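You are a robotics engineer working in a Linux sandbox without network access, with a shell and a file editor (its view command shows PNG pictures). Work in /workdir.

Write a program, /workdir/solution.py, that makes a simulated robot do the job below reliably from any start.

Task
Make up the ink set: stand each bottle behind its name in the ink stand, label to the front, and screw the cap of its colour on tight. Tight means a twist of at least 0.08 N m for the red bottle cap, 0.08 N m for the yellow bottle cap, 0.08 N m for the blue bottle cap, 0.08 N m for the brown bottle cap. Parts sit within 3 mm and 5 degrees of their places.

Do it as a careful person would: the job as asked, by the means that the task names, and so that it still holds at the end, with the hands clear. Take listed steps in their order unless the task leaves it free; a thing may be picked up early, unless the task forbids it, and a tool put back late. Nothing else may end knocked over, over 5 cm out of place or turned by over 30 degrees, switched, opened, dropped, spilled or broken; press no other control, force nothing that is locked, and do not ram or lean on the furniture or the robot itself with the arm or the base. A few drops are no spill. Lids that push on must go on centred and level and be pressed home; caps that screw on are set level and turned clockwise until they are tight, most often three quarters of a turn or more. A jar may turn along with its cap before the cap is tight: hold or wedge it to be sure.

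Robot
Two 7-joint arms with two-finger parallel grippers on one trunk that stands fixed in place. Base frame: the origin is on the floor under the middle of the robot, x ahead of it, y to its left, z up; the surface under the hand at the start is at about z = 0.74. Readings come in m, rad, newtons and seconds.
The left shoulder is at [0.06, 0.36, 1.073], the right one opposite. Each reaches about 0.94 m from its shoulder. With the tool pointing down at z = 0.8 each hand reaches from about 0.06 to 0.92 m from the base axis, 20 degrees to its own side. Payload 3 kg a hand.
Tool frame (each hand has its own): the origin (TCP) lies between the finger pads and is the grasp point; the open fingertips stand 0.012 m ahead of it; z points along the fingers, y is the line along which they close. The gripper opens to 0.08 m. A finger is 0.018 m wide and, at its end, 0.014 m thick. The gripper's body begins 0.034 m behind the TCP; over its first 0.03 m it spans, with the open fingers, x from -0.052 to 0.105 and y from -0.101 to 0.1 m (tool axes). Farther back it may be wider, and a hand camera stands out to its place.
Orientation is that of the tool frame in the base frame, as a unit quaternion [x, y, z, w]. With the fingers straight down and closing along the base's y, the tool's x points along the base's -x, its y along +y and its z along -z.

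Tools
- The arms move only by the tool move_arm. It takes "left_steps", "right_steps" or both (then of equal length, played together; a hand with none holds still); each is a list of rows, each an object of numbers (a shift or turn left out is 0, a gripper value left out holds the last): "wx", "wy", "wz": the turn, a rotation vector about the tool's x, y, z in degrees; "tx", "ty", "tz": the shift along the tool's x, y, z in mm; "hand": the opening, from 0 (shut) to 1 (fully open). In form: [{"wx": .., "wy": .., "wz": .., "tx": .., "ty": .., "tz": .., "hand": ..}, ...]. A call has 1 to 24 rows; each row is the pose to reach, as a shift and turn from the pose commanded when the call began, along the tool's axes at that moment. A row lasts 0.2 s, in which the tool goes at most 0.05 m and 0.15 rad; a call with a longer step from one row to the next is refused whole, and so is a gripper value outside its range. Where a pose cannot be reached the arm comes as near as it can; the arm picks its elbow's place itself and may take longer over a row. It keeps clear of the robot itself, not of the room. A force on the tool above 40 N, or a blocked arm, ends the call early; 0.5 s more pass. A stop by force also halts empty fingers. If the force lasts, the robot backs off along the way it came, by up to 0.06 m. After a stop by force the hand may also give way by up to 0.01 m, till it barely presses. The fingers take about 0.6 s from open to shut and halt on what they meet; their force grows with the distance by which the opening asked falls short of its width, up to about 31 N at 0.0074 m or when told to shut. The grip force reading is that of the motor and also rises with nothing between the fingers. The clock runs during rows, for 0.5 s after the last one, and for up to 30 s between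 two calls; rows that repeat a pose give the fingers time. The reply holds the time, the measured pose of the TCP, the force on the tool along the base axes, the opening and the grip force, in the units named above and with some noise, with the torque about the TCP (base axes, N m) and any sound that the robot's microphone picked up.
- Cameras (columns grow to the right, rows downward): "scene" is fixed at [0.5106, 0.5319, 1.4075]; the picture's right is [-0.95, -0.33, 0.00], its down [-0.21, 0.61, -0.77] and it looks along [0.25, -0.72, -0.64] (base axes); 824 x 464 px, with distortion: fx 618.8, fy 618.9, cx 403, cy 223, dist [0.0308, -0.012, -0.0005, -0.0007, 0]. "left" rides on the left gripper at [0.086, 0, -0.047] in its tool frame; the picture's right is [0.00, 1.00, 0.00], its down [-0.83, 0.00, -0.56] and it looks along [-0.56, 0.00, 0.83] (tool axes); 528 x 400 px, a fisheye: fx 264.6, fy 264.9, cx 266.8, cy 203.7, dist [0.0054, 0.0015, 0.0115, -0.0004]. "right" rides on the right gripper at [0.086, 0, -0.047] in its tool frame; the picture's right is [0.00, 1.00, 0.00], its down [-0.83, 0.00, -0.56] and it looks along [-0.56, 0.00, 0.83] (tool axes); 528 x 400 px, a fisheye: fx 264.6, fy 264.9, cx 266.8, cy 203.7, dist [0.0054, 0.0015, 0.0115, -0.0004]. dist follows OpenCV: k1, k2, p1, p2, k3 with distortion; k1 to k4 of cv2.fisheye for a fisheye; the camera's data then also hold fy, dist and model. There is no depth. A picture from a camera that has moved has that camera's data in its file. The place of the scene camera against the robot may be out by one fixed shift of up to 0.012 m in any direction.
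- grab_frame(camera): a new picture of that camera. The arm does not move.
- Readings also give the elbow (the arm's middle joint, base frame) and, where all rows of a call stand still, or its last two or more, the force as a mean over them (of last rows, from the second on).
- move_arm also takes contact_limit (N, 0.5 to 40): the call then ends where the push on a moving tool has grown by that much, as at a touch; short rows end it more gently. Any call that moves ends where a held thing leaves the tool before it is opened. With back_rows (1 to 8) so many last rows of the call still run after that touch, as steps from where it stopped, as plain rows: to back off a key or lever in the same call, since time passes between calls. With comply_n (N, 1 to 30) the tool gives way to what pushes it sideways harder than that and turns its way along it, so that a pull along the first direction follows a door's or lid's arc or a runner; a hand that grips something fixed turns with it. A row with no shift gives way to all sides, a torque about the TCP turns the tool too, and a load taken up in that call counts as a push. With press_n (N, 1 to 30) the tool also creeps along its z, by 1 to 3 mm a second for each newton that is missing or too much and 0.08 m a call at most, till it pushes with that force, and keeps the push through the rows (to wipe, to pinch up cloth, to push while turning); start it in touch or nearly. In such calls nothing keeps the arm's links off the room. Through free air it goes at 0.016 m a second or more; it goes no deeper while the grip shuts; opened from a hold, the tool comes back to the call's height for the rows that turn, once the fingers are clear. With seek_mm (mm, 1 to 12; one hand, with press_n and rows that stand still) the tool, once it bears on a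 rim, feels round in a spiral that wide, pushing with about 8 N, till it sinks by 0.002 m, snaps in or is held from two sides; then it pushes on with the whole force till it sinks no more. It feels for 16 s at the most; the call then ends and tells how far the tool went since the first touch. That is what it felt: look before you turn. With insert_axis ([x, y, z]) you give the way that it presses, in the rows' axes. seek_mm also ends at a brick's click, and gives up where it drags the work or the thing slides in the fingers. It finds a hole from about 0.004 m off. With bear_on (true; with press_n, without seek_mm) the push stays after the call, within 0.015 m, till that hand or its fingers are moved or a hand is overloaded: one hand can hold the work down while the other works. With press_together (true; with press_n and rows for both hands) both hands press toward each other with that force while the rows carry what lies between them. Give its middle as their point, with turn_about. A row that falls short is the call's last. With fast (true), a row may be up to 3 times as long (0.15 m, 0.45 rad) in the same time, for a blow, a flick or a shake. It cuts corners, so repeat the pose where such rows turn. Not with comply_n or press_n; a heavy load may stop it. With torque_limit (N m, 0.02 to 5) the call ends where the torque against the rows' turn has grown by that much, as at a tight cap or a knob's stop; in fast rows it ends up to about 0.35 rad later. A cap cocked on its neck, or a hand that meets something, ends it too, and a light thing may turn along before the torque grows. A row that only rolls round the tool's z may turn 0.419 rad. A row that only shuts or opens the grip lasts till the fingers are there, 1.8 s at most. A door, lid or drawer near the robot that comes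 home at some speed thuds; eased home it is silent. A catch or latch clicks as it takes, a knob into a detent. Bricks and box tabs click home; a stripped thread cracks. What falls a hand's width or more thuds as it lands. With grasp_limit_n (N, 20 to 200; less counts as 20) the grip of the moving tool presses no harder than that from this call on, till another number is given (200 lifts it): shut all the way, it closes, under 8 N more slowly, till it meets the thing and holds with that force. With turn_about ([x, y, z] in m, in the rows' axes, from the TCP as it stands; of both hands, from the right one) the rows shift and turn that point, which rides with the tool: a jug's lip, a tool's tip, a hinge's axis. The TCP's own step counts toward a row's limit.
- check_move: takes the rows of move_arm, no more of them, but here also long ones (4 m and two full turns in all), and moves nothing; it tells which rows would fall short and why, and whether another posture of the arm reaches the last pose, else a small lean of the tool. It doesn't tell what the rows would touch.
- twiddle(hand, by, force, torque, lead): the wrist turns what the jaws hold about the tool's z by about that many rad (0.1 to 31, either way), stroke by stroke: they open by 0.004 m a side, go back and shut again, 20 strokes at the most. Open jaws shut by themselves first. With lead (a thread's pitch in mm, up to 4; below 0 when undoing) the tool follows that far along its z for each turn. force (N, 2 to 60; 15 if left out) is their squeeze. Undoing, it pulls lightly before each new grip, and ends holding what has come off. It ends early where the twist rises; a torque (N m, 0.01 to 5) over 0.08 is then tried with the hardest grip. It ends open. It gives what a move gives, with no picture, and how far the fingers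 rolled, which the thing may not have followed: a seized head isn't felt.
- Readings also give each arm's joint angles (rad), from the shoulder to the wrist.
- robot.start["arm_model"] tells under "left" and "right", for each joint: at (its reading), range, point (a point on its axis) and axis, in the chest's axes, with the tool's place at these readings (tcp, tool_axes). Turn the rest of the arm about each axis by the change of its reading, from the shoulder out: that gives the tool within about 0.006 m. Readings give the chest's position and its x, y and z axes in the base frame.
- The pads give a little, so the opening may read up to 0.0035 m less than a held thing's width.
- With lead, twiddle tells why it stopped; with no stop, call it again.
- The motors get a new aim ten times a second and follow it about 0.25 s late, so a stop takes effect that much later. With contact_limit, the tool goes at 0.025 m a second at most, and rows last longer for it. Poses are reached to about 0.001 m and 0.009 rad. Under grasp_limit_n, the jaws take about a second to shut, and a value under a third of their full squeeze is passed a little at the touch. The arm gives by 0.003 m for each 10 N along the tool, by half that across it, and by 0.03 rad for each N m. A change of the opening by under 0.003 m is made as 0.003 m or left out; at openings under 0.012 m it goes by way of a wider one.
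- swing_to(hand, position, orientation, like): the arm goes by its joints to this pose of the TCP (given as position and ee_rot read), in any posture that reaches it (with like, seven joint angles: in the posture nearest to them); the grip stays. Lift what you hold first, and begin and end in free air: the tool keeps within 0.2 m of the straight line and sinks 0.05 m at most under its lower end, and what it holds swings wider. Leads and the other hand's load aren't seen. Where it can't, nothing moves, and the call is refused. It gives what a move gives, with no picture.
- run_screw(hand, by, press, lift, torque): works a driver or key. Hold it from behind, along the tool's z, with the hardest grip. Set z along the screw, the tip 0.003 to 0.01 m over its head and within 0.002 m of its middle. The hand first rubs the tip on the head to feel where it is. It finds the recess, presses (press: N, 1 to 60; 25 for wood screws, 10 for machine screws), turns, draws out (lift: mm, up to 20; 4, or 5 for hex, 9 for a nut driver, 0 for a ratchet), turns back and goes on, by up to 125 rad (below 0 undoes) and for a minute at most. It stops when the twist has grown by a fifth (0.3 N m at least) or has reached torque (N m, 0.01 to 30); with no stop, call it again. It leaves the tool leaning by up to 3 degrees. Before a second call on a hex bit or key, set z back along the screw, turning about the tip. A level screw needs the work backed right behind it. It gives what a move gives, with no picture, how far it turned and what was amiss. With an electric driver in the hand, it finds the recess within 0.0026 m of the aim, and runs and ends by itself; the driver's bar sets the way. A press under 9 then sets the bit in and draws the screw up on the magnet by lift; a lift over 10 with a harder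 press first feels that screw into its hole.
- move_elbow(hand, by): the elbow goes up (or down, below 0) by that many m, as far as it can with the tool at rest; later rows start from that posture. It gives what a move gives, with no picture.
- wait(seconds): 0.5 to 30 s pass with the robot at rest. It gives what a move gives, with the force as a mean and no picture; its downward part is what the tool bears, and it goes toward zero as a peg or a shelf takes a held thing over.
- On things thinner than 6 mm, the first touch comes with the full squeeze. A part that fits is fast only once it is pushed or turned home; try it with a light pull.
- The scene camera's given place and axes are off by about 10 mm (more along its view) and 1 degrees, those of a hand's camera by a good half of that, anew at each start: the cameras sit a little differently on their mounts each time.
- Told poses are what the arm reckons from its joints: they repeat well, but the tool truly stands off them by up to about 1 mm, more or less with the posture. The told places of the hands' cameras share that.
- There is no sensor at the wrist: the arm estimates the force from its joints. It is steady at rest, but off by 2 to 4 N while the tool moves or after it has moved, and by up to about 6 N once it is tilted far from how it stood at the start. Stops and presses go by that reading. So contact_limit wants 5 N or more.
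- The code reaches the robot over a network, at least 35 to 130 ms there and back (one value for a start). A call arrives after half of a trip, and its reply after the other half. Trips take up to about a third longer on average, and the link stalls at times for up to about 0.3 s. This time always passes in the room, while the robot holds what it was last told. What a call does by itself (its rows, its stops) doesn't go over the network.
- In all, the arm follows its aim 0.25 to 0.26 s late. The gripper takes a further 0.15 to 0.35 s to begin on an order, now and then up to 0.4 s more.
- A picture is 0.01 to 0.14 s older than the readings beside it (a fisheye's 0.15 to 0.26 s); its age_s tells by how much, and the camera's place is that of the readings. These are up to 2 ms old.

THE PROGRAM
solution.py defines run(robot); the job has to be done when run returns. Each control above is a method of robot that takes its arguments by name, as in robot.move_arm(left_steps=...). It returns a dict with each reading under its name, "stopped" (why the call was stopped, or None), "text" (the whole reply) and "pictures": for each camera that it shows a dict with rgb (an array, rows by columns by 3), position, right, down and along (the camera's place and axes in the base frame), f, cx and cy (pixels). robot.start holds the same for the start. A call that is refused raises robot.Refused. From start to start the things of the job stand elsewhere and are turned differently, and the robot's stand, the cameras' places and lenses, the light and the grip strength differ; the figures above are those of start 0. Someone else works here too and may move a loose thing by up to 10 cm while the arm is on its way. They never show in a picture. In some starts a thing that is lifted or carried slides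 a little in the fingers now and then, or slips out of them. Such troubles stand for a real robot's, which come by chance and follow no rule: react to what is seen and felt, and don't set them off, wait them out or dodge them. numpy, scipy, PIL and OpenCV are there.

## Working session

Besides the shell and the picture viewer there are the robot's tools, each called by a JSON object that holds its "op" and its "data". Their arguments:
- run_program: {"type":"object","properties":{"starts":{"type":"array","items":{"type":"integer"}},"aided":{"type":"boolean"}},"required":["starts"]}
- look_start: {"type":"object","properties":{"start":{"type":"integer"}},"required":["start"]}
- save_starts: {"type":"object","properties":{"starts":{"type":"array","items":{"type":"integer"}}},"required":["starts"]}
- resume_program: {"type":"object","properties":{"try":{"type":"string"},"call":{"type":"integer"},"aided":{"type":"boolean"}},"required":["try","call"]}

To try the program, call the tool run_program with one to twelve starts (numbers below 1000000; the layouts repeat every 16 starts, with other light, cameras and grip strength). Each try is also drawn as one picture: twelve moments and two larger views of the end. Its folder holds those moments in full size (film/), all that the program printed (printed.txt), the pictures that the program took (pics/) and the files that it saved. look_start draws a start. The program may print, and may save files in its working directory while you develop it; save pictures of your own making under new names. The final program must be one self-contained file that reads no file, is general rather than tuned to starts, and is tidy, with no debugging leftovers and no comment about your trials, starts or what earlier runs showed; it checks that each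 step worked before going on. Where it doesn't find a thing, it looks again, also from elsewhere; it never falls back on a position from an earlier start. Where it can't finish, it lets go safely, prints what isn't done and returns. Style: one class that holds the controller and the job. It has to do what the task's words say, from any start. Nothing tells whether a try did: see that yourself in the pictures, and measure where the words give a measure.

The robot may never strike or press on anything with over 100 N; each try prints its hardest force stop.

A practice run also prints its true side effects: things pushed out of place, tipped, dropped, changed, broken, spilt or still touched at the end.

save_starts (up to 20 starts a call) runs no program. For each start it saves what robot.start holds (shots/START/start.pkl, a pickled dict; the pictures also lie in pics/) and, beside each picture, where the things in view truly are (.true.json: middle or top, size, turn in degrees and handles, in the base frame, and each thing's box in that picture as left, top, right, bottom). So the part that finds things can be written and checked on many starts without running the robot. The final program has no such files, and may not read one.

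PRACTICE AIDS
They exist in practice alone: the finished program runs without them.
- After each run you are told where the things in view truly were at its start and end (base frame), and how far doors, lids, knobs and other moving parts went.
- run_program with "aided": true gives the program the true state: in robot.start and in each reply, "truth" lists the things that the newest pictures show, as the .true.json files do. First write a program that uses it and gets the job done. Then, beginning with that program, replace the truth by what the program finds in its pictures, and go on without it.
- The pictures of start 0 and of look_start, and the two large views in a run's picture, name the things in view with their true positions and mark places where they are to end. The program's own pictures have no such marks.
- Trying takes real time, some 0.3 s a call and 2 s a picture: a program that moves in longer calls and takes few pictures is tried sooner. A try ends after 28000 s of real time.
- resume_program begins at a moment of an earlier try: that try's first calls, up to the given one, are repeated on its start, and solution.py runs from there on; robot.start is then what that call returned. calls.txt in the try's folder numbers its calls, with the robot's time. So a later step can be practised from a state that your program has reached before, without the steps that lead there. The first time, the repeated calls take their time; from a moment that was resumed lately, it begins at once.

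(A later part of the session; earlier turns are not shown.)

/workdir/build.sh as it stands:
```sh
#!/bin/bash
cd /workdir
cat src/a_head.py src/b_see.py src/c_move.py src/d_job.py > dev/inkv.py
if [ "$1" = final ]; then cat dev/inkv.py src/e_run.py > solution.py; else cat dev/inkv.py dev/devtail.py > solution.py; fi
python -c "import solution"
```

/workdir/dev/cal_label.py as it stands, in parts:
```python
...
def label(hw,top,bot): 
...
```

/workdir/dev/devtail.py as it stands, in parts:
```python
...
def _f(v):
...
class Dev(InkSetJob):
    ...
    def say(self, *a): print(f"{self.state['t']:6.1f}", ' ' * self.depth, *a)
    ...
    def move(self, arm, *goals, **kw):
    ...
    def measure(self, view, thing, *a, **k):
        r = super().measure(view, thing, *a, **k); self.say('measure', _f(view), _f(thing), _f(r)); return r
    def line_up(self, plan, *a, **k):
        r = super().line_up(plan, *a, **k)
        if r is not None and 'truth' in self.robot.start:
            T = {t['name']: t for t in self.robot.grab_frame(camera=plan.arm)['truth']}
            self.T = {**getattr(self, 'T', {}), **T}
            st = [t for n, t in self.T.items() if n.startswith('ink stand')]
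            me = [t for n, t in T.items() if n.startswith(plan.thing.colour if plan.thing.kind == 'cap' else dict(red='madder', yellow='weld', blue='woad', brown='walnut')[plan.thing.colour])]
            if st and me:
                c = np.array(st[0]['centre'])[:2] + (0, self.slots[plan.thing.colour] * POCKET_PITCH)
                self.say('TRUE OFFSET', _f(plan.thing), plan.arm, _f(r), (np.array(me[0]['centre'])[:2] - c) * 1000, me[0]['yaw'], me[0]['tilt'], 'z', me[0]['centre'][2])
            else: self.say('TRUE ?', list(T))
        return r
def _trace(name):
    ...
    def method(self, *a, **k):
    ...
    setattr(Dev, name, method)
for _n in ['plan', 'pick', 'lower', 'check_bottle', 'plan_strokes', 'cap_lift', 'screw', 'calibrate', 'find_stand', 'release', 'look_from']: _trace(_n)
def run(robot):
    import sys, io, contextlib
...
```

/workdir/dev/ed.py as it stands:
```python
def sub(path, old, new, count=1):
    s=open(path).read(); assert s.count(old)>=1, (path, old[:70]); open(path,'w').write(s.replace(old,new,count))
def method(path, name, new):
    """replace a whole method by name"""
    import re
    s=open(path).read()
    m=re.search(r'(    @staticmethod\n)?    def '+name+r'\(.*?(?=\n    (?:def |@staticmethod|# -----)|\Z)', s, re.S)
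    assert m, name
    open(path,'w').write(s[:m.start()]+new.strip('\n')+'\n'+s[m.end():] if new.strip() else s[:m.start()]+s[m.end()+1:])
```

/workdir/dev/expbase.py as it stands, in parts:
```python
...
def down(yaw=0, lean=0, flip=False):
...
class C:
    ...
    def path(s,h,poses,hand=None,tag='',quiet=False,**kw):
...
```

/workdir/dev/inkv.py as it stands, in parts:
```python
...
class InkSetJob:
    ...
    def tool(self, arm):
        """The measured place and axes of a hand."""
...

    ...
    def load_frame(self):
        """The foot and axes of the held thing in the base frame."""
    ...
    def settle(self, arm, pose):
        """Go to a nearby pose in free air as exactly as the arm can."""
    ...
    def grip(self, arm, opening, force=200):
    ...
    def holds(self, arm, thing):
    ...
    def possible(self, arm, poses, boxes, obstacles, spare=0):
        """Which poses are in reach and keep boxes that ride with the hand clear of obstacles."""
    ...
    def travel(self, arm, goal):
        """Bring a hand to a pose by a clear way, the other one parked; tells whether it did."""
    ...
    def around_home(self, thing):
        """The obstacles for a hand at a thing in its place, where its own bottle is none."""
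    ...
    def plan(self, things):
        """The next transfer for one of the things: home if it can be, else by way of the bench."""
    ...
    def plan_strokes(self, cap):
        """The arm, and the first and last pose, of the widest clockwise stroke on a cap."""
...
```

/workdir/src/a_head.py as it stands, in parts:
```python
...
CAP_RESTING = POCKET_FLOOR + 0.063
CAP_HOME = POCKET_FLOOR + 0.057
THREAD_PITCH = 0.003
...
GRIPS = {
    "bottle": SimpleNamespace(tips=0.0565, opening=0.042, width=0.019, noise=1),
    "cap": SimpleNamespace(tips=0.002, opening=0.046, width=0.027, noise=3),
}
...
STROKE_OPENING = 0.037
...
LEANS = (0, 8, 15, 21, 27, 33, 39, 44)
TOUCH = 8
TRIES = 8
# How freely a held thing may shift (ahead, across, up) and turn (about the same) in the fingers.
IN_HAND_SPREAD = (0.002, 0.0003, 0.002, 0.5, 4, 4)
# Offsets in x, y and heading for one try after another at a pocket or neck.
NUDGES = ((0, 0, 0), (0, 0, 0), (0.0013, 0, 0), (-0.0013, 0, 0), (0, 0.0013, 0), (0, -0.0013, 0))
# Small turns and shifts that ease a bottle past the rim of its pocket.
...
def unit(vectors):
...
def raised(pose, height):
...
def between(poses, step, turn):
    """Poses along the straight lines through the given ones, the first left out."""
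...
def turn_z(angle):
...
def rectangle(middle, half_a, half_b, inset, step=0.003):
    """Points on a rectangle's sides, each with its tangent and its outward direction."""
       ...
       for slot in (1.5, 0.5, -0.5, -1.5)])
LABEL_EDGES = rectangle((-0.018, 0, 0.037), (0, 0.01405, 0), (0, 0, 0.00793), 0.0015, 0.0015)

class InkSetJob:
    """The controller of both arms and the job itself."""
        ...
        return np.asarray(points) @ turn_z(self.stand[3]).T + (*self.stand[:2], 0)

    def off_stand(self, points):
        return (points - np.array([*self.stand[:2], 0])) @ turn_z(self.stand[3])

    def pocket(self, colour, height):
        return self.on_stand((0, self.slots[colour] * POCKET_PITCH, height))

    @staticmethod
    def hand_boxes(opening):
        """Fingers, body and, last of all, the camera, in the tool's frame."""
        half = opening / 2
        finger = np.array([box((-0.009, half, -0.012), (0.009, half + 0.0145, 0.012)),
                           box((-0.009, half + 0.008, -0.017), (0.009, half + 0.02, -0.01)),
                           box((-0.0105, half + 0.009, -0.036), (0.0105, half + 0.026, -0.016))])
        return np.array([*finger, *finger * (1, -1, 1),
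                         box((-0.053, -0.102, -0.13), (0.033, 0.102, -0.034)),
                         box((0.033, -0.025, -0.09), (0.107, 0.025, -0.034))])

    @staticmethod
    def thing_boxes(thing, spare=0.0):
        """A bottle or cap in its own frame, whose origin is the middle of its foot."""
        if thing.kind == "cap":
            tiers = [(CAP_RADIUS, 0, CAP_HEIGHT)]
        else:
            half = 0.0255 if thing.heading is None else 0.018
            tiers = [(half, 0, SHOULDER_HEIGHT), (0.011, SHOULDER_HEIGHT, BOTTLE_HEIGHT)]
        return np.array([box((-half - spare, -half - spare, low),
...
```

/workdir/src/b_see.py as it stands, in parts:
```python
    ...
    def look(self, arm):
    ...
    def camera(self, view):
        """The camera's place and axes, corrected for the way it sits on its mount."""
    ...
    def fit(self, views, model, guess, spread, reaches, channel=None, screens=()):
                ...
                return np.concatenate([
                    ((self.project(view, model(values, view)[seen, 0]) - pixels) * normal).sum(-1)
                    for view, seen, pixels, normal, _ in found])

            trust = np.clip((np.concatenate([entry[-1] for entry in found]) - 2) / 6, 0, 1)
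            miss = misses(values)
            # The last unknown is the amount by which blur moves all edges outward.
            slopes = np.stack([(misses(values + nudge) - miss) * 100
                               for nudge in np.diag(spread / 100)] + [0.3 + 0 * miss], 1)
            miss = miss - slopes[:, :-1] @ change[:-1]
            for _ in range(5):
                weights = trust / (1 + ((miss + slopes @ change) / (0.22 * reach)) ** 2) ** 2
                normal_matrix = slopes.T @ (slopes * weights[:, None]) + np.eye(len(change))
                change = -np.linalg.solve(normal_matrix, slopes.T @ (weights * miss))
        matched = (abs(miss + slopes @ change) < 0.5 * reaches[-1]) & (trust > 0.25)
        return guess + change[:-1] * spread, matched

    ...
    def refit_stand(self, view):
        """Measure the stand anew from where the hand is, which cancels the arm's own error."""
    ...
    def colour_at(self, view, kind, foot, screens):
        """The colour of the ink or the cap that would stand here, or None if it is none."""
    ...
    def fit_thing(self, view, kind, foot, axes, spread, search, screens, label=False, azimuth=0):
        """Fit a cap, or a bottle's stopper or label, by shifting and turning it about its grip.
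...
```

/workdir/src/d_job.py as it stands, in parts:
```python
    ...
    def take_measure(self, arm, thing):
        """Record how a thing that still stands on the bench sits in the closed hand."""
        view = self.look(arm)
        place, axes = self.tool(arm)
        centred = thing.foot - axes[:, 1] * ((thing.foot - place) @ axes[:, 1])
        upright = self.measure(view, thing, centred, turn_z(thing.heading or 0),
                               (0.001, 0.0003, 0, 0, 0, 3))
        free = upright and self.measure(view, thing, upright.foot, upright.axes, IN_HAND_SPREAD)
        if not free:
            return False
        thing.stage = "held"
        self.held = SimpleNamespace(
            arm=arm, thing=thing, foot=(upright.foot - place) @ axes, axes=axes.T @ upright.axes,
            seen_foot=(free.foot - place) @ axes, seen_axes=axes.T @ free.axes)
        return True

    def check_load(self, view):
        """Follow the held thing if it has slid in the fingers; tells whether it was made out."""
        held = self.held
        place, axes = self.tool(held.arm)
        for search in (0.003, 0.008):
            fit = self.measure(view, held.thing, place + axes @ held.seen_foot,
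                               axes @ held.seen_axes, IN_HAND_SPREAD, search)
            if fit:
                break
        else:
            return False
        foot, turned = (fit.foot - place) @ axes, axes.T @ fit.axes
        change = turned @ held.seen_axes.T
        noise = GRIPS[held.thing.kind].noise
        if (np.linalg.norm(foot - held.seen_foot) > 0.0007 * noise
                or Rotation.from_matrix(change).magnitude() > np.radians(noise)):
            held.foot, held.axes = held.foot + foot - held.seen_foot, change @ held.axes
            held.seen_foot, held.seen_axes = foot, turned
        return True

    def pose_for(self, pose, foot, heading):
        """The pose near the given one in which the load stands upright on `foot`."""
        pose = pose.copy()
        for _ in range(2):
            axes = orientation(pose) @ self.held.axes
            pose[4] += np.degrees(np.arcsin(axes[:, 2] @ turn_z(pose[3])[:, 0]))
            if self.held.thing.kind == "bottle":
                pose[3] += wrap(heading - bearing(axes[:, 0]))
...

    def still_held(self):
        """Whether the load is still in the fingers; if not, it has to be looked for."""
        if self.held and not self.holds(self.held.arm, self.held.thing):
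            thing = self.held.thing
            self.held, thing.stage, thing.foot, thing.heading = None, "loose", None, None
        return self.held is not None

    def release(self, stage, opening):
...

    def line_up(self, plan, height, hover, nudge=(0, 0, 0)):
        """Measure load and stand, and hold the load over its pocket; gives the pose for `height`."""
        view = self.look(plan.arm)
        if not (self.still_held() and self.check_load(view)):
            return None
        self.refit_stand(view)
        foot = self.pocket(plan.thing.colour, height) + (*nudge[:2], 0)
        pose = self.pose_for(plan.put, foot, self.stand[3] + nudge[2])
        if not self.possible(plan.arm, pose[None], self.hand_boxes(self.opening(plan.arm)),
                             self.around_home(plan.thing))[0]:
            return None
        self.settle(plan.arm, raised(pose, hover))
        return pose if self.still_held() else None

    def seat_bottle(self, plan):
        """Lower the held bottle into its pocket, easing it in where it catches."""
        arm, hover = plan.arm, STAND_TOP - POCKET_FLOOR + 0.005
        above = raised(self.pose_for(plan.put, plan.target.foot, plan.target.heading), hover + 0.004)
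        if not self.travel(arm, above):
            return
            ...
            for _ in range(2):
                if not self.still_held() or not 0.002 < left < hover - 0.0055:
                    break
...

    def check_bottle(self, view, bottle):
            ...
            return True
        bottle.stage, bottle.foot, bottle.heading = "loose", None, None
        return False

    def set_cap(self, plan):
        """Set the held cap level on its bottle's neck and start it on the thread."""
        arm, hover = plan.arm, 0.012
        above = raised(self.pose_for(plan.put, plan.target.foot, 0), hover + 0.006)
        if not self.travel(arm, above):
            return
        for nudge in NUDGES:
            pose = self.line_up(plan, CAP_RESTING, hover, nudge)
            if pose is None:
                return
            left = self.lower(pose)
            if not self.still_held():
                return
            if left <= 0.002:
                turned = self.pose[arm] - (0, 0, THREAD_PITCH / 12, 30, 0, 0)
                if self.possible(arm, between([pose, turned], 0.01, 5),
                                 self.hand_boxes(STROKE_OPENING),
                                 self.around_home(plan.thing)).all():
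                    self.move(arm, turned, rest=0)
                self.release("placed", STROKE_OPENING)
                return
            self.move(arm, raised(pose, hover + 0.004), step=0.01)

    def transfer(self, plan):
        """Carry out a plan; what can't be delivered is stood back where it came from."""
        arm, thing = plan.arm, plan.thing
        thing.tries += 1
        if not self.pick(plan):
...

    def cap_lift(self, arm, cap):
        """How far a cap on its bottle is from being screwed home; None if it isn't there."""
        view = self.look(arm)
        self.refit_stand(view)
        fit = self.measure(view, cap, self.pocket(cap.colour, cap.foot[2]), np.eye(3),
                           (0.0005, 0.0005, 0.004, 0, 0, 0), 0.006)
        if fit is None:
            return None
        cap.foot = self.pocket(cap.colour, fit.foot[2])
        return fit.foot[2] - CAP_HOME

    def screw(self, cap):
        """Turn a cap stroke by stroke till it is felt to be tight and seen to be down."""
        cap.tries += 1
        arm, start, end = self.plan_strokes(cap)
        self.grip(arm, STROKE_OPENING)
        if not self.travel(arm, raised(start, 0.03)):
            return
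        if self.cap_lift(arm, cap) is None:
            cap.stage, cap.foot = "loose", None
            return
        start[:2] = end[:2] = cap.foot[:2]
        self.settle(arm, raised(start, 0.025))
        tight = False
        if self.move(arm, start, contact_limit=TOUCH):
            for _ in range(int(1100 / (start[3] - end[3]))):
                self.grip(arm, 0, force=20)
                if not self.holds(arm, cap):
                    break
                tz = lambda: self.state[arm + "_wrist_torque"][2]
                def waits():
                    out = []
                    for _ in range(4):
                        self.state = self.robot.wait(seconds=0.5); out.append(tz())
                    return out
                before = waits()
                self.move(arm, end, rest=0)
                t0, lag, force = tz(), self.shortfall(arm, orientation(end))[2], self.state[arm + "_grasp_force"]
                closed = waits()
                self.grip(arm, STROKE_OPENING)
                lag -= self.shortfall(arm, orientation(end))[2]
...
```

```bash
cd /workdir && cp src/d_job.py /tmp/d.bak && cp src/b_see.py /tmp/b.bak && for z in 0 0.0003 0.0007 0.002; do for blur in 0.3 0.05; do cp /tmp/d.bak src/d_job.py; cp /tmp/b.bak src/b_see.py; sed -i "s/(0.001, 0.0003, 0, 0, 0, 3))/(0.0015, 0.0003, $z, 0, 0, 3))/" src/d_job.py; sed -i "s/\[0.3 + 0 \* miss\]/[$blur + 0 * miss]/" src/b_see.py; ./build.sh; echo "z $z blur $blur"; python dev/ev_hand.py 012_start17 012_start18 013_start19 013_start28 | tail -4 | cut -c1-140; done; done; cp /tmp/d.bak src/d_job.py; cp /tmp/b.bak src/b_see.py
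```

```text
z 0 blur 0.3
28 bro r lean 33 e26 [1. 0.] e0 [2.4 0.9] h  1.9 free [-0.5  0.3  0.4] [-0.4 -0.1] stand [ 0.2 -0. ] net [-2.2 -1. ]
28 bro r lean 33 e26 [1.7 0.3] e0 [3.6 0.5] h  1.2 free [-1.8  0.   0.3] [ 0.4 -0. ] stand [ 0.1 -0.2] net [-3.6 -0.7]
[ 0.5 -0.   0.8  0.1 -0.  -0.   0.3 -0.3  0.   0.1  0.2 -0.7  0.1]
[0.6 0.5 0.9 0.5 0.6 0.2 0.3 0.4 0.1 0.5 0.6 0.9 0.7]
z 0 blur 0.05
28 bro r lean 33 e26 [0.9 0. ] e0 [2.4 0.9] h  1.9 free [-0.6  0.3  0.4] [-0.4 -0.1] stand [ 0.3 -0. ] net [-2.2 -0.9]
28 bro r lean 33 e26 [1.7 0.3] e0 [3.4 0.5] h  1.3 free [-1.5  0.1  0.4] [ 0.2 -0. ] stand [ 0.  -0.2] net [-3.3 -0.7]
[ 0.5 -0.   0.8  0.1 -0.  -0.   0.3 -0.3  0.   0.1  0.2 -0.7  0.1]
[0.6 0.6 0.9 0.5 0.6 0.2 0.3 0.4 0.1 0.5 0.6 0.8 0.7]
z 0.0003 blur 0.3
28 bro r lean 33 e26 [1. 0.] e0 [1.6 1. ] h  1.8 free [0.3 0.2 0.3] [-0.7 -0.1] stand [ 0.2 -0. ] net [-1.4 -1. ]
28 bro r lean 33 e26 [1.7 0.3] e0 [2.6 0.5] h  0.7 free [-0.7  0.1  0.5] [-0.6 -0. ] stand [ 0.1 -0.2] net [-2.5 -0.8]
[ 0.5 -0.   0.7  0.1  0.1 -0.   0.3 -0.4  0.   0.1  0.2 -0.6  0.1]
[0.6 0.5 0.7 0.5 0.4 0.2 0.3 0.4 0.1 0.5 0.6 0.6 0.7]
z 0.0003 blur 0.05
28 bro r lean 33 e26 [0.9 0. ] e0 [1.6 1. ] h  1.8 free [0.4 0.2 0.3] [-0.8 -0.1] stand [ 0.3 -0. ] net [-1.3 -1. ]
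28 bro r lean 33 e26 [1.7 0.3] e0 [2.4 0.5] h  0.7 free [-0.5  0.1  0.5] [-0.7 -0. ] stand [ 0.  -0.2] net [-2.4 -0.7]
[ 0.5 -0.   0.7  0.1  0.1 -0.   0.3 -0.4  0.   0.1  0.2 -0.6  0.1]
[0.6 0.6 0.7 0.5 0.4 0.2 0.3 0.4 0.1 0.5 0.6 0.6 0.7]
z 0.0007 blur 0.3
28 bro r lean 33 e26 [1. 0.] e0 [1.2 0.9] h  1.7 free [0.7 0.1 0.2] [-0.8 -0.1] stand [ 0.2 -0. ] net [-0.9 -1. ]
28 bro r lean 33 e26 [1.7 0.3] e0 [1.5 0.6] h  0.2 free [0.4 0.  0.5] [-1.2  0. ] stand [ 0.1 -0.2] net [-1.5 -0.8]
[ 0.5 -0.   0.6  0.1  0.2 -0.   0.2 -0.4  0.   0.1  0.2 -0.4  0.1]
[0.6 0.5 0.6 0.5 0.4 0.2 0.3 0.4 0.1 0.5 0.6 0.5 0.7]
z 0.0007 blur 0.05
28 bro r lean 33 e26 [0.9 0. ] e0 [1.3 0.9] h  1.7 free [0.7 0.2 0.2] [-0.9 -0.1] stand [ 0.3 -0. ] net [-1. -1.]
28 bro r lean 33 e26 [1.7 0.3] e0 [1.6 0.6] h  0.2 free [0.5 0.  0.5] [-1.2  0. ] stand [ 0.  -0.2] net [-1.6 -0.8]
[ 0.5 -0.   0.6  0.1  0.2 -0.   0.3 -0.4  0.   0.1  0.2 -0.5  0.1]
[0.6 0.6 0.6 0.5 0.4 0.2 0.3 0.4 0.1 0.5 0.6 0.6 0.7]
z 0.002 blur 0.3
28 bro r lean 33 e26 [1. 0.] e0 [1.1 0.9] h  1.7 free [0.8 0.1 0.2] [-0.9 -0.1] stand [ 0.2 -0. ] net [-0.8 -1. ]
28 bro r lean 33 e26 [1.7 0.3] e0 [1.3 0.6] h  0.1 free [0.7 0.  0.4] [-1.3  0. ] stand [ 0.1 -0.2] net [-1.2 -0.8]
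[ 0.5 -0.   0.4  0.1  0.3 -0.   0.2 -0.5  0.   0.1  0.2 -0.3  0.1]
[0.6 0.5 0.6 0.5 0.3 0.1 0.2 0.4 0.1 0.5 0.6 0.6 0.7]
z 0.002 blur 0.05
28 bro r lean 33 e26 [0.9 0. ] e0 [1.2 0.9] h  1.7 free [0.7 0.1 0.2] [-0.9 -0.1] stand [ 0.3 -0. ] net [-1. -1.]
28 bro r lean 33 e26 [1.7 0.3] e0 [1.4 0.6] h  0.2 free [0.7 0.  0.5] [-1.3  0. ] stand [ 0.  -0.2] net [-1.4 -0.8]
[ 0.5 -0.   0.5  0.1  0.3 -0.   0.2 -0.5  0.   0.1  0.2 -0.4  0.1]
[0.6 0.6 0.6 0.5 0.3 0.2 0.2 0.4 0.1 0.5 0.6 0.6 0.7]
```

```bash
cd /workdir && grep "STROKE " runs/013_start28/trace.txt | python -c "
import sys,re,numpy as np
prev=None
for l in sys.stdin:
    a=[eval(x) for x in re.findall(r'\[.*?\]',l)]; k=l.split()[1:3]
    if k!=prev: print('\n',*k,end=': '); prev=k
    print('%.2f'%(a[1][0]-a[2][0]),end=' ')
" | cut -c1-400
python - <<'EOF'
import sys; sys.path.insert(0,'/workdir/dev')
from ed import *
sub('src/a_head.py','rectangle((-0.018, 0, 0.037)','rectangle((-0.0177, 0, 0.037)')
sub('src/a_head.py','''TOUCH = 8
''','''TOUCH = 7
# The twist in N m that a cap has to bear to count as tight, with a margin over the 0.08 asked.
TIGHT = 0.11
''')
sub('src/a_head.py','''# Offsets in x, y and heading for one try after another at a pocket or neck.
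NUDGES = ((0, 0, 0), (0, 0, 0), (0.0013, 0, 0), (-0.0013, 0, 0), (0, 0.0013, 0), (0, -0.0013, 0))''','''# Offsets ahead of the hand and across it for one try after another at a pocket or neck.
NUDGES = 0.0013 * np.array([(0, 0, 0), (0, 0, 0), (1, 0, 0), (-1, 0, 0), (0, 1, 0), (0, -1, 0),
                            (2, 0, 0), (-2, 0, 0)])''')
method('src/b_see.py','measure','''
    def measure(self, view, thing, foot, axes, spread):
        """Measure a thing that the hand is at, starting from a guess; None if it isn't there.

        The hand shades a bottle's stopper, so a bottle is measured by its label. With the label
        turned away, only the colour of its ink is checked.
        """
        screens = self.screens(without=[thing, self.things["bottle", thing.colour]])
        bottle = thing.kind == "bottle"
        if bottle and unit((foot - self.camera(view)[0])[:2]) @ axes[:2, 0] < 0.6:
            guess = SimpleNamespace(foot=foot, axes=axes, heading=thing.heading, count=0, share=1)
            return guess if self.colour_at(view, "bottle", foot, screens) == thing.colour else None
        fit = self.fit_thing(view, thing.kind, foot, axes, spread, 0.003, screens, bottle,
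                             self.pose[view.arm][3])
        likely = bottle or self.colour_at(view, "cap", fit.foot, screens) == thing.colour
        return fit if fit.count >= 12 and fit.share >= (0.55 if likely else 0.8) else None

    def measure_best(self, view, thing, guesses, spread):
        """The best of the measurements from several guesses of foot and axes, or None."""
        fits = [self.measure(view, thing, foot, axes, spread) for foot, axes in guesses]
        return max(filter(None, fits), key=lambda fit: fit.count, default=None)
''')
sub('src/d_job.py','''(0.001, 0.0003, 0, 0, 0, 3))''','''(0.0015, 0.0003, 0.001, 0, 0, 3))''')
sub('src/d_job.py','''        thing.stage = "held"
        self.held = SimpleNamespace(
            arm=arm, thing=thing, foot=(upright.foot - place) @ axes, axes=axes.T @ upright.axes,
            seen_foot=(free.foot - place) @ axes, seen_axes=axes.T @ free.axes)''','''        thing.stage = "held"
        thing.foot = np.append(upright.foot[:2], thing.foot[2])
        self.held = SimpleNamespace(
            arm=arm, thing=thing, foot=(thing.foot - place) @ axes, axes=axes.T @ upright.axes,
            seen_foot=(free.foot - place) @ axes, seen_axes=axes.T @ free.axes, share=free.share)''')
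method('src/d_job.py','check_load','''
    def check_load(self, view):
        """Follow the held thing if it has slid in the fingers; tells whether it was made out."""
        held = self.held
        place, axes = self.tool(held.arm)
        fit = self.measure(view, held.thing, place + axes @ held.seen_foot, axes @ held.seen_axes,
                           IN_HAND_SPREAD)
        if not fit or fit.share < 0.85 * held.share:
            guesses = []
            for tilt, x, z in product((0, -7, 7, -14, 14), (0, -0.003, 0.003), (0, 0.003, 0.006)):
                turned = axes @ Rotation.from_euler("y", tilt, degrees=True).as_matrix()
                guesses.append((place + turned @ (held.seen_foot + (x, 0, z)),
                                turned @ held.seen_axes))
            best = self.measure_best(view, held.thing, guesses, IN_HAND_SPREAD)
            if not fit or best.count > fit.count + 3:
                fit = best
        if not fit:
            return False
        foot, turned = (fit.foot - place) @ axes, axes.T @ fit.axes
        change = turned @ held.seen_axes.T
        noise = GRIPS[held.thing.kind].noise
        if (np.linalg.norm(foot - held.seen_foot) > 0.0007 * noise
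                or Rotation.from_matrix(change).magnitude() > np.radians(noise)):
            held.foot, held.axes = held.foot + foot - held.seen_foot, change @ held.axes
            held.seen_foot, held.seen_axes = foot, turned
        return True
''')
method('src/d_job.py','lower','''
    def lower(self, pose, beyond=0.001):
        """Gently lower the load till it is borne; gives how far it stays above the pose."""
        arm = self.held.arm
        self.move(arm, raised(pose, -beyond), step=0.0015, rest=0, contact_limit=TOUCH)
        return self.tool(arm)[0][2] - pose[2]
''')
sub('src/d_job.py','''    def line_up(self, plan, height, hover, nudge=(0, 0, 0)):''','''    def line_up(self, plan, height, hover, nudge):''')
sub('src/d_job.py','''        foot = self.pocket(plan.thing.colour, height) + (*nudge[:2], 0)
        pose = self.pose_for(plan.put, foot, self.stand[3] + nudge[2])''','''        foot = self.pocket(plan.thing.colour, height) + turn_z(plan.put[3]) @ nudge
        pose = self.pose_for(plan.put, foot, self.stand[3])''')
sub('src/d_job.py','''not 0.002 < left < hover - 0.0055:''','''not 0.002 < left < hover - 0.0067:''')
method('src/d_job.py','set_cap','''
    def set_cap(self, plan):
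        """Set the held cap level on its bottle's neck and start it on the thread."""
        arm, hover = plan.arm, 0.012
        above = raised(self.pose_for(plan.put, plan.target.foot, 0), hover + 0.006)
        if not self.travel(arm, above):
            return
        for nudge in NUDGES:
            pose = self.line_up(plan, CAP_RESTING, hover, nudge)
            if pose is None:
                return
            left = self.lower(pose, beyond=0.003)
            if not self.still_held():
                return
            if left < -0.002:
                self.lose(self.things["bottle", plan.thing.colour])
                return
            seen = self.check_load(self.look(arm))
            if seen and left < 0.002 and self.load_frame()[1][2, 2] > np.cos(np.radians(4)):
                turned = raised(pose, left - THREAD_PITCH / 12) - (0, 0, 0, 30, 0, 0)
                clear = self.possible(arm, between([pose, turned], 0.01, 5),
                                      self.hand_boxes(STROKE_OPENING), self.around_home(plan.thing))
                self.move(arm, turned if clear.all() else raised(pose, left), rest=0)
                self.release("placed", STROKE_OPENING)
                return
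            self.move(arm, raised(pose, hover + 0.004), step=0.01)
''')
method('src/d_job.py','still_held','''
    @staticmethod
    def lose(thing):
        """Note that a thing is not where it was thought to be and has to be looked for."""
        thing.stage, thing.foot, thing.heading = "loose", None, None

    def still_held(self):
        if self.held and not self.holds(self.held.arm, self.held.thing):
            self.lose(self.held.thing)
            self.held = None
        return self.held is not None
''')
sub('src/d_job.py','''        bottle.stage, bottle.foot, bottle.heading = "loose", None, None
''','''        self.lose(bottle)
''')
method('src/d_job.py','cap_lift','''
    def cap_lift(self, arm, cap):
        """How far a cap on its bottle is from being screwed home; None if it isn't there."""
        view = self.look(arm)
        self.refit_stand(view)
        guesses = [(self.pocket(cap.colour, CAP_HOME + lift), np.eye(3))
                   for lift in np.arange(0, 0.009, 0.002)]
        fit = self.measure_best(view, cap, guesses, (0.0007, 0.0007, 0.0015, 0, 0, 0))
        if fit is None:
            return None
        cap.foot = self.pocket(cap.colour, fit.foot[2])
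        return fit.foot[2] - CAP_HOME

    def stroke(self, arm, cap, start, end, force):
        """Grip a cap, turn it and let go; gives the twist that it bore, or None if it is gone.

        The twist is the amount by which the torque on the hand drops as the fingers open.
        """
        self.move(arm, start, rest=0)
        self.grip(arm, 0, force)
        gripped = self.holds(arm, cap)
        if gripped:
            self.move(arm, end, rest=0)
        torque = self.robot.wait(seconds=0.5)[f"{arm}_wrist_torque"][2]
        self.grip(arm, STROKE_OPENING)
        return torque - self.state[f"{arm}_wrist_torque"][2] if gripped else None

    def tighten(self, arm, cap, start, end):
        """Turn a cap till it bears the twist twice running; tells whether it did."""
        sweep = start[3] - end[3]
        short = end + (start - end) * min(25 / sweep, 1)
        for turned in np.arange(0, 1300, sweep):
            force = 20 if turned < 1000 else 200
            twist = self.stroke(arm, cap, start, end, force)
            if twist is None:
                return False
            if twist > TIGHT and (self.stroke(arm, cap, short, end, force) or 0) > TIGHT:
                return True
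        return False
''')
method('src/d_job.py','screw','''
    def screw(self, cap):
        """Turn a cap stroke by stroke till it is felt to be tight and seen to be down."""
        cap.tries += 1
        arm, start, end = self.plan_strokes(cap)
        self.grip(arm, STROKE_OPENING)
        if not self.travel(arm, raised(start, 0.03)):
            return
        if self.cap_lift(arm, cap) is None:
            self.lose(cap)
            return
        start[:2] = end[:2] = cap.foot[:2]
        self.settle(arm, raised(start, 0.025))
        tight = self.move(arm, start, contact_limit=TOUCH) and self.tighten(arm, cap, start, end)
        self.move(arm, raised(self.pose[arm], 0.03), step=0.015)
        lift = self.cap_lift(arm, cap)
        if tight and lift is not None and lift < 0.002:
            cap.stage = "tight"
''')
sub('dev/devtail.py',"""'release', 'look_from']""","""'release', 'look_from', 'tighten']""")
sub('dev/devtail.py',"""        r = super().measure(view, thing, *a, **k); self.say('measure', _f(view), _f(thing), _f(r)); return r
""","""        r = super().measure(view, thing, *a, **k)
        if not self.quiet: self.say('measure', _f(view), _f(thing), _f(r))
        return r
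    quiet = False
    def measure_best(self, view, thing, *a, **k):
        self.quiet = True; r = super().measure_best(view, thing, *a, **k); self.quiet = False
        self.say('measure_best', _f(view), _f(thing), _f(r)); return r
    def stroke(self, *a):
        r = super().stroke(*a); self.twists = getattr(self, 'twists', []) + [r and round(r, 2)]; return r
    def tighten0(self, *a):
        self.twists = []; r = InkSetJob.tighten(self, *a); self.say('TWISTS', self.twists); return r
""")
sub('dev/devtail.py',""", 'tighten']: _trace(_n)""","""]: _trace(_n)
Dev.tighten = Dev.tighten0""")
EOF
./build.sh
```

```text
 blue left: -0.02 0.00 0.01 -0.01 0.00 -0.01 -0.03 0.13 0.15 0.00 -0.02 0.01 -0.01 -0.03 0.01 0.01 -0.01 0.03 0.08 0.36 0.17 0.23 0.12 0.34 0.12 0.33 0.24 0.43 0.36 0.33 0.34 0.17 0.15 0.31 0.21 0.23 0.29 0.19 0.49 0.27 0.02 0.09 0.22 0.30 0.33 0.05 0.41 0.29 0.12 0.24 0.20 0.15 0.11 -0.02 0.22 0.14 0.03 0.37 0.22 0.28 0.09 0.49 0.31 0.08 0.15 0.07 0.19 0.30 0.24 0.43 0.26 0.05 0.25 0.43 0.28 0.11
 red left: -0.02 -0.01 -0.01 0.02 0.01 0.01 0.00 -0.01 0.01 -0.27 0.19 0.19 0.07 0.28 0.33 
 yellow left: 0.00 0.00 -0.04 0.00 0.01 -0.01 0.01 0.02 -0.01 0.00 -0.01 0.03 0.29 0.23 0.11 0.34 0.14 0.09 
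```

{"op": "run_program", "data": {"starts": [20,21,22,23], "aided": true}}

```text
start 20: the program ran to its end; ended at 772 s after 444 calls; force stops 0; side effects: none; picture: runs/014_start20/film.png
truly, at the start (base frame, m): madder ink bottle middle [0.605, 0.35, 0.775], turned -76.0 degrees; weld ink bottle middle [0.616, 0.178, 0.775], turned -154.0 degrees; woad ink bottle middle [0.67, 0.283, 0.775], turned 68.0 degrees; walnut ink bottle middle [0.803, 0.372, 0.775], turned -100.0 degrees; red bottle cap middle [0.62, -0.06, 0.748], turned -63.0 degrees; yellow bottle cap middle [0.612, 0.05, 0.748], turned -112.0 degrees; blue bottle cap middle [0.755, -0.116, 0.748], turned -41.0 degrees; brown bottle cap middle [0.691, 0.008, 0.748], turned -58.0 degrees; pine brush head middle [0.8, 0.478, 0.786], turned -90.0 degrees; ink stand middle [0.78, 0.13, 0.754], turned -90.0 degrees; hemp brush head middle [0.8, 0.519, 0.786], turned -90.0 degrees; brush yoke middle [0.67, 0.57, 0.745], turned -87.0 degrees; flax brush head middle [0.8, 0.56, 0.786], turned -90.0 degrees; mould divider middle [0.74, -0.465, 0.75], turned -87.0 degrees; heather brush head middle [0.8, 0.601, 0.786], turned -90.0 degrees; rush brush head middle [0.8, 0.642, 0.786], turned -90.0 degrees
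truly, at the end (base frame, m): madder ink bottle middle [0.78, 0.208, 0.783], turned -92.0 degrees; weld ink bottle middle [0.78, 0.156, 0.783], turned -92.0 degrees; woad ink bottle middle [0.78, 0.104, 0.783], turned -92.0 degrees; walnut ink bottle middle [0.78, 0.052, 0.783], turned -92.0 degrees; red bottle cap middle [0.78, 0.208, 0.813], turned -35.0 degrees; yellow bottle cap middle [0.78, 0.156, 0.813], turned -104.0 degrees; blue bottle cap middle [0.78, 0.104, 0.813], turned -44.0 degrees; brown bottle cap middle [0.78, 0.052, 0.813], turned -80.0 degrees; grooved cheek middle [0.61, -0.535, 0.75], turned -90.0 degrees; grooved cheek middle [0.658, -0.535, 0.75], turned 90.0 degrees; brush yoke middle [0.67, 0.57, 0.745], turned -87.0 degrees; mould divider middle [0.74, -0.465, 0.75], turned -87.0 degrees; mould divider middle [0.74, -0.512, 0.75], turned -92.0 degrees; mould divider middle [0.74, -0.559, 0.75], turned -88.0 degrees; pine brush head middle [0.8, 0.478, 0.786], turned -90.0 degrees; hemp brush head middle [0.8, 0.519, 0.786], turned -90.0 degrees
{'SLID': 1, 'DROPPED': 0, 'NO ROUTE': 0, 'NOT SEEN': 0, 'PICK = False': 0, 'LOOK_FROM': 9, 'LOWER': 14} The ink set is made up.

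start 21: the program ran to its end; ended at 730 s after 432 calls; force stops 0; side effects: none; picture: runs/014_start21/film.png
truly, at the start (base frame, m): madder ink bottle middle [0.595, 0.221, 0.775], turned -78.0 degrees; weld ink bottle middle [0.64, 0.018, 0.775], turned 90.0 degrees; woad ink bottle middle [0.616, 0.125, 0.775], turned -85.0 degrees; walnut ink bottle middle [0.766, 0.24, 0.775], turned -70.0 degrees; red bottle cap middle [0.678, -0.218, 0.748], turned -115.0 degrees; yellow bottle cap middle [0.715, -0.096, 0.748], turned -152.0 degrees; blue bottle cap middle [0.761, -0.202, 0.748], turned -146.0 degrees; brown bottle cap middle [0.616, -0.12, 0.748], turned -62.0 degrees; ink stand middle [0.78, 0.03, 0.754], turned -90.0 degrees; pine brush head middle [0.8, 0.378, 0.786], turned -90.0 degrees; brush yoke middle [0.67, 0.47, 0.745], turned -87.0 degrees; hemp brush head middle [0.8, 0.419, 0.786], turned -90.0 degrees
truly, at the end (base frame, m): madder ink bottle middle [0.78, 0.108, 0.783], turned -92.0 degrees; weld ink bottle middle [0.78, 0.056, 0.783], turned -91.0 degrees; woad ink bottle middle [0.78, 0.004, 0.783], turned -91.0 degrees; walnut ink bottle middle [0.78, -0.048, 0.783], turned -92.0 degrees; red bottle cap middle [0.78, 0.108, 0.813], turned -116.0 degrees; yellow bottle cap middle [0.78, 0.056, 0.813], turned -178.0 degrees; blue bottle cap middle [0.78, 0.004, 0.813], turned -116.0 degrees; brown bottle cap middle [0.78, -0.048, 0.813], turned -63.0 degrees; brush yoke middle [0.67, 0.47, 0.745], turned -87.0 degrees; grooved cheek middle [0.61, -0.635, 0.75], turned -90.0 degrees; grooved cheek middle [0.658, -0.635, 0.75], turned 90.0 degrees; mould divider middle [0.74, -0.565, 0.75], turned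 -87.0 degrees; heather brush head middle [0.8, 0.501, 0.786], turned -90.0 degrees; flax brush head middle [0.8, 0.46, 0.786], turned -90.0 degrees; rush brush head middle [0.8, 0.542, 0.786], turned -90.0 degrees; hemp brush head middle [0.8, 0.419, 0.786], turned -90.0 degrees
{'SLID': 1, 'DROPPED': 0, 'NO ROUTE': 0, 'NOT SEEN': 0, 'PICK = False': 0, 'LOOK_FROM': 2, 'LOWER': 15} The ink set is made up.

start 22: the program ran to its end; ended at 699 s after 401 calls; force stops 0; side effects: none; picture: runs/014_start22/film.png
truly, at the start (base frame, m): madder ink bottle middle [0.64, 0.274, 0.775], turned -63.0 degrees; weld ink bottle middle [0.63, 0.062, 0.775], turned 86.0 degrees; woad ink bottle middle [0.555, 0.076, 0.775], turned -57.0 degrees; walnut ink bottle middle [0.618, 0.152, 0.775], turned -63.0 degrees; red bottle cap middle [0.728, -0.161, 0.748], turned 138.0 degrees; yellow bottle cap middle [0.603, -0.01, 0.748], turned -32.0 degrees; blue bottle cap middle [0.561, -0.149, 0.748], turned -42.0 degrees; brown bottle cap middle [0.631, -0.157, 0.748], turned -88.0 degrees; pine brush head middle [0.75, 0.378, 0.786], turned -90.0 degrees; hemp brush head middle [0.75, 0.419, 0.786], turned -90.0 degrees; flax brush head middle [0.75, 0.46, 0.786], turned -90.0 degrees; brush yoke middle [0.62, 0.47, 0.745], turned -87.0 degrees; heather brush head middle [0.75, 0.501, 0.786], turned -90.0 degrees; rush brush head middle [0.75, 0.542, 0.786], turned -90.0 degrees; ink stand middle [0.73, 0.03, 0.754], turned -90.0 degrees
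truly, at the end (base frame, m): madder ink bottle middle [0.73, 0.109, 0.783], turned -92.0 degrees; weld ink bottle middle [0.73, 0.057, 0.783], turned -92.0 degrees; woad ink bottle middle [0.73, 0.005, 0.783], turned -92.0 degrees; walnut ink bottle middle [0.73, -0.047, 0.783], turned -92.0 degrees; red bottle cap middle [0.73, 0.109, 0.813], turned 126.0 degrees; yellow bottle cap middle [0.73, 0.057, 0.813], turned -24.0 degrees; blue bottle cap middle [0.73, 0.005, 0.813], turned -34.0 degrees; brown bottle cap middle [0.73, -0.047, 0.813], turned -80.0 degrees; brush yoke middle [0.62, 0.47, 0.745], turned -87.0 degrees; grooved cheek middle [0.56, -0.635, 0.75], turned -90.0 degrees; grooved cheek middle [0.608, -0.635, 0.75], turned 90.0 degrees; flax brush head middle [0.75, 0.46, 0.786], turned -90.0 degrees; heather brush head middle [0.75, 0.501, 0.786], turned -90.0 degrees; mould divider middle [0.69, -0.565, 0.75], turned -87.0 degrees; hemp brush head middle [0.75, 0.419, 0.786], turned -90.0 degrees; rush brush head middle [0.75, 0.542, 0.786], turned -90.0 degrees
{'SLID': 1, 'DROPPED': 0, 'NO ROUTE': 0, 'NOT SEEN': 0, 'PICK = False': 2, 'LOOK_FROM': 3, 'LOWER': 10} The ink set is made up.

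start 23: the program ran to its end; ended at 733 s after 454 calls; force stops 0; side effects: none; picture: runs/014_start23/film.png
truly, at the start (base frame, m): madder ink bottle middle [0.771, 0.314, 0.775], turned -107.0 degrees; weld ink bottle middle [0.738, 0.083, 0.775], turned -97.0 degrees; woad ink bottle middle [0.684, 0.223, 0.775], turned -108.0 degrees; walnut ink bottle middle [0.842, 0.288, 0.775], turned -31.0 degrees; red bottle cap middle [0.799, -0.156, 0.748], turned 117.0 degrees; yellow bottle cap middle [0.736, -0.069, 0.748], turned 17.0 degrees; blue bottle cap middle [0.793, -0.23, 0.748], turned 31.0 degrees; brown bottle cap middle [0.677, -0.169, 0.748], turned -114.0 degrees; ink stand middle [0.83, 0.03, 0.754], turned -90.0 degrees
truly, at the end (base frame, m): madder ink bottle middle [0.83, 0.108, 0.783], turned -92.0 degrees; weld ink bottle middle [0.83, 0.056, 0.783], turned -92.0 degrees; woad ink bottle middle [0.83, 0.004, 0.783], turned -92.0 degrees; walnut ink bottle middle [0.83, -0.048, 0.783], turned -92.0 degrees; red bottle cap middle [0.83, 0.108, 0.813], turned 83.0 degrees; yellow bottle cap middle [0.83, 0.056, 0.813], turned 6.0 degrees; blue bottle cap middle [0.83, 0.004, 0.813], turned 50.0 degrees; brown bottle cap middle [0.83, -0.048, 0.813], turned -115.0 degrees; grooved cheek middle [0.66, -0.635, 0.75], turned -90.0 degrees; brush yoke middle [0.72, 0.47, 0.745], turned -87.0 degrees; grooved cheek middle [0.708, -0.635, 0.75], turned 90.0 degrees; mould divider middle [0.79, -0.565, 0.75], turned -87.0 degrees; mould divider middle [0.79, -0.612, 0.75], turned -92.0 degrees; flax brush head middle [0.85, 0.46, 0.786], turned -90.0 degrees; heather brush head middle [0.85, 0.501, 0.786],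 turned -90.0 degrees; hemp brush head middle [0.85, 0.419, 0.786], turned -90.0 degrees
{'SLID': 1, 'DROPPED': 1, 'NO ROUTE': 0, 'NOT SEEN': 0, 'PICK = False': 0, 'LOOK_FROM': 6, 'LOWER': 12} The ink set is made up.
```

```bash
cd /workdir && cat > dev/sum.sh <<'EOF'
#!/bin/bash
# notable events of runs
for r in "$@"; do echo "== $r"; grep -E "SLID|DROPPED|NO ROUTE|NOT SEEN|PICK = False|measure.* None|measure_best.*bottle|NO FIT|= False|Stopped|Error|LOWER.*= (0.00[2-9]|0.0[1-9]|-0.00[2-9])|PLAN .*= None|sound|thud" $r/trace.txt | cut -c1-${W:-170}; done
EOF
chmod +x dev/sum.sh; dev/sum.sh runs/014_*; grep -h "TRUE OFF" runs/014_*/trace.txt | sed 's/\[[^]]*\] \[/[/' | awk '{$1="";$2="";$3="";print}' | cut -c1-60 | paste - - ; grep -h "TWISTS" runs/014_*/trace.txt | cut -c1-130
```

```text
== runs/014_start20
 116.3  LOWER [780.1 155.8 816.5  -0.3  -0.3   0. ] = 0.0183 
 117.5  SLID view23 [-0.6 -0.2 -0.4] [-0.   0.3 -0.2]
 148.1  LOWER [781.2 207.5 817.5 -20.1   8.3   0. ] = 0.0183 
 154.6  LOWER [781.3 207.5 817.5 -20.1   8.3   0. ] = 0.0182 
 186.6  LOWER [779.8  50.8 816.2   0.9  -0.1   0. ] = 0.0174 
== runs/014_start21
  90.8  LOWER [781.2  55.9 816.5  -0.1   0.3   0. ] = 0.0182 
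  94.5  LOWER [781.2  55.9 816.5  -0.1   0.3   0. ] = 0.0173 
 117.7  SLID view20 [-0.6 -0.   0.4] [ 0.1  0.1 -0.1]
 121.4  LOWER [781.3   3.8 817.6  20.3   8.1   0. ] = 0.0183 
 127.3  LOWER [781.5   3.8 817.6  20.3   8.1   0. ] = 0.0186 
 132.3  LOWER [782.8   4.3 817.6  20.3   8.1   0. ] = 0.0193 
 162.2  LOWER [781.1 107.8 818.  -20.5   8.3   0. ] = 0.0178 
== runs/014_start22
 112.3  PICK = False 
 139.8  LOWER [730.7 -48.1 817.   -0.5  -0.    0. ] = 0.0183 
 195.1  LOWER [731.1   4.  818.4 -30.7  14.9   0. ] = 0.0183 
 196.2  SLID view35 [ 0.6 -0.2  0.2] [-0.2 -0.4 -0.7]
 578.7  PICK = False 
== runs/014_start23
 113.3  DROPPED blue bottle [721.7 121.  847.7 -42.7  21.    0. ] 0.0
 135.0  SLID view27 [-0.6 -0.  -0.5] [0.3 1.4 2.6]
 139.8  LOWER [828.1 -48.6 819.7 -11.4  28.5   0. ] = 0.0172 
 143.4  LOWER [828.1 -48.6 819.7 -11.4  28.5   0. ] = 0.0172 
 194.1  LOWER [830.2   3.3 819.3 -31.6  21.1   0. ] = 0.0180 
 587.0    stand view59 NO FIT
   yellow bottle left [0. 0.] -90.0 0 z 0.808	   yellow bottle left [1. 0.] -90.0 0 z 0.808
   red bottle left [ 1. -0.] -90.0 0 z 0.808	   red bottle left [ 1. -0.] -90.0 0 z 0.808
   brown bottle left [ 1. -1.] -89.0 1 z 0.808	   blue bottle left [ 0. -0.] -89.0 0 z 0.808
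   yellow cap left [ 0. -1.] -101.0 0 z 0.831	   brown cap left [ 0. -1.] -79.0 0 z 0.831
   red cap left [ 0. -0.] -33.0 0 z 0.831	   blue cap left [ 0. -0.] -42.0 0 z 0.831
   yellow bottle left [1. 0.] -91.0 0 z 0.808	   blue bottle left [ 0. -1.] -90.0 0 z 0.807
   blue bottle left [0. 0.] -90.0 0 z 0.808	   blue bottle left [2. 0.] -90.0 0 z 0.807
   blue bottle left [-1. -1.] -90.0 0 z 0.808	   red bottle left [0. 0.] -90.0 0 z 0.808
   brown bottle left [0. 0.] -90.0 0 z 0.808	   yellow cap left [0. 0.] 178.0 0 z 0.831
   brown cap right [-1. 0.] -62.0 0 z 0.831	   blue cap right [-2. 0.] -115.0 0 z 0.831
   red cap left [0. 1.] -115.0 0 z 0.831	   yellow bottle left [1. 0.] -89.0 0 z 0.808
   brown bottle left [0. 1.] -90.0 0 z 0.807	   brown bottle left [0. 0.] -90.0 0 z 0.808
   red bottle left [-1. -1.] -90.0 0 z 0.808	   blue bottle left [ 0. -1.] -90.0 0 z 0.808
   blue bottle left [-1. -0.] -90.0 1 z 0.808	   yellow cap left [1. 0.] -22.0 0 z 0.831
   blue cap right [ 0. -0.] -32.0 0 z 0.831	   brown cap right [-1. -1.] -79.0 0 z 0.83
   red cap right [0. 0.] 127.0 1 z 0.831	   yellow bottle left [ 0. -1.] -90.0 0 z 0.808
   brown bottle left [-1. -1.] -91.0 2 z 0.808	   red bottle left [0. 2.] -90.0 1 z 0.808
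   blue bottle left [ 0. -1.] -91.0 0 z 0.808	   yellow cap left [ 0. -1.] 7.0 0 z 0.832
   brown cap right [0. 0.] -114.0 0 z 0.832	   blue cap right [ 0. -1.] 51.0 0 z 0.831
   red cap left [0. 0.] 84.0 1 z 0.831	
 354.3   TWISTS [0.0, -0.01, 0.0, 0.0, 0.0, 0.22, 0.3]
 517.4   TWISTS [0.04, 0.0, 0.0, 0.01, -0.01, 0.06, 0.05, 0.2, 0.05, 0.12, 0.1, 0.19, 0.21]
 624.4   TWISTS [0.01, 0.0, 0.01, -0.01, 0.01, 0.15, 0.18]
 765.0   TWISTS [0.0, 0.0, 0.0, 0.0, 0.03, 0.14, 0.15]
 300.6   TWISTS [0.02, 0.02, 0.01, -0.02, 0.01, 0.26, 0.16]
 414.4   TWISTS [0.01, 0.0, 0.02, -0.01, 0.03, 0.18, 0.19]
 559.5   TWISTS [0.03, 0.02, 0.01, 0.1, 0.11, 0.05, -0.02, 0.0, -0.06, 0.01, -0.01, 0.15, 0.28]
 723.4   TWISTS [-0.01, -0.01, 0.0, 0.03, -0.01, 0.1, 0.04, 0.15, 0.12]
 320.0   TWISTS [0.02, 0.04, 0.02, 0.01, -0.01, 0.15, 0.12]
 446.0   TWISTS [0.1, 0.14, 0.02, 0.0, 0.0, 0.0, 0.1, 0.21, 0.13]
 563.2   TWISTS [-0.01, -0.01, 0.01, 0.02, -0.01, 0.17, 0.15]
 692.5   TWISTS [-0.01, -0.01, 0.0, -0.02, 0.0, 0.13, 0.19]
 311.6   TWISTS [0.29, -0.01, 0.02, -0.01, 0.01, 0.0, 0.08, 0.27, 0.14]
 446.5   TWISTS [0.01, 0.12, -0.22, 0.2, -0.08, -0.03, -0.01, -0.07, 0.09, 0.47, 0.26]
 585.4   TWISTS [-0.11, 0.07, 0.01, -0.01, -0.01, -0.18, 0.11, 0.0, 0.18, 0.08, 0.07, 0.26, 0.26]
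 727.1   TWISTS [-0.03, 0.03, -0.03, 0.04, 0.01, 0.31, 0.15]
```

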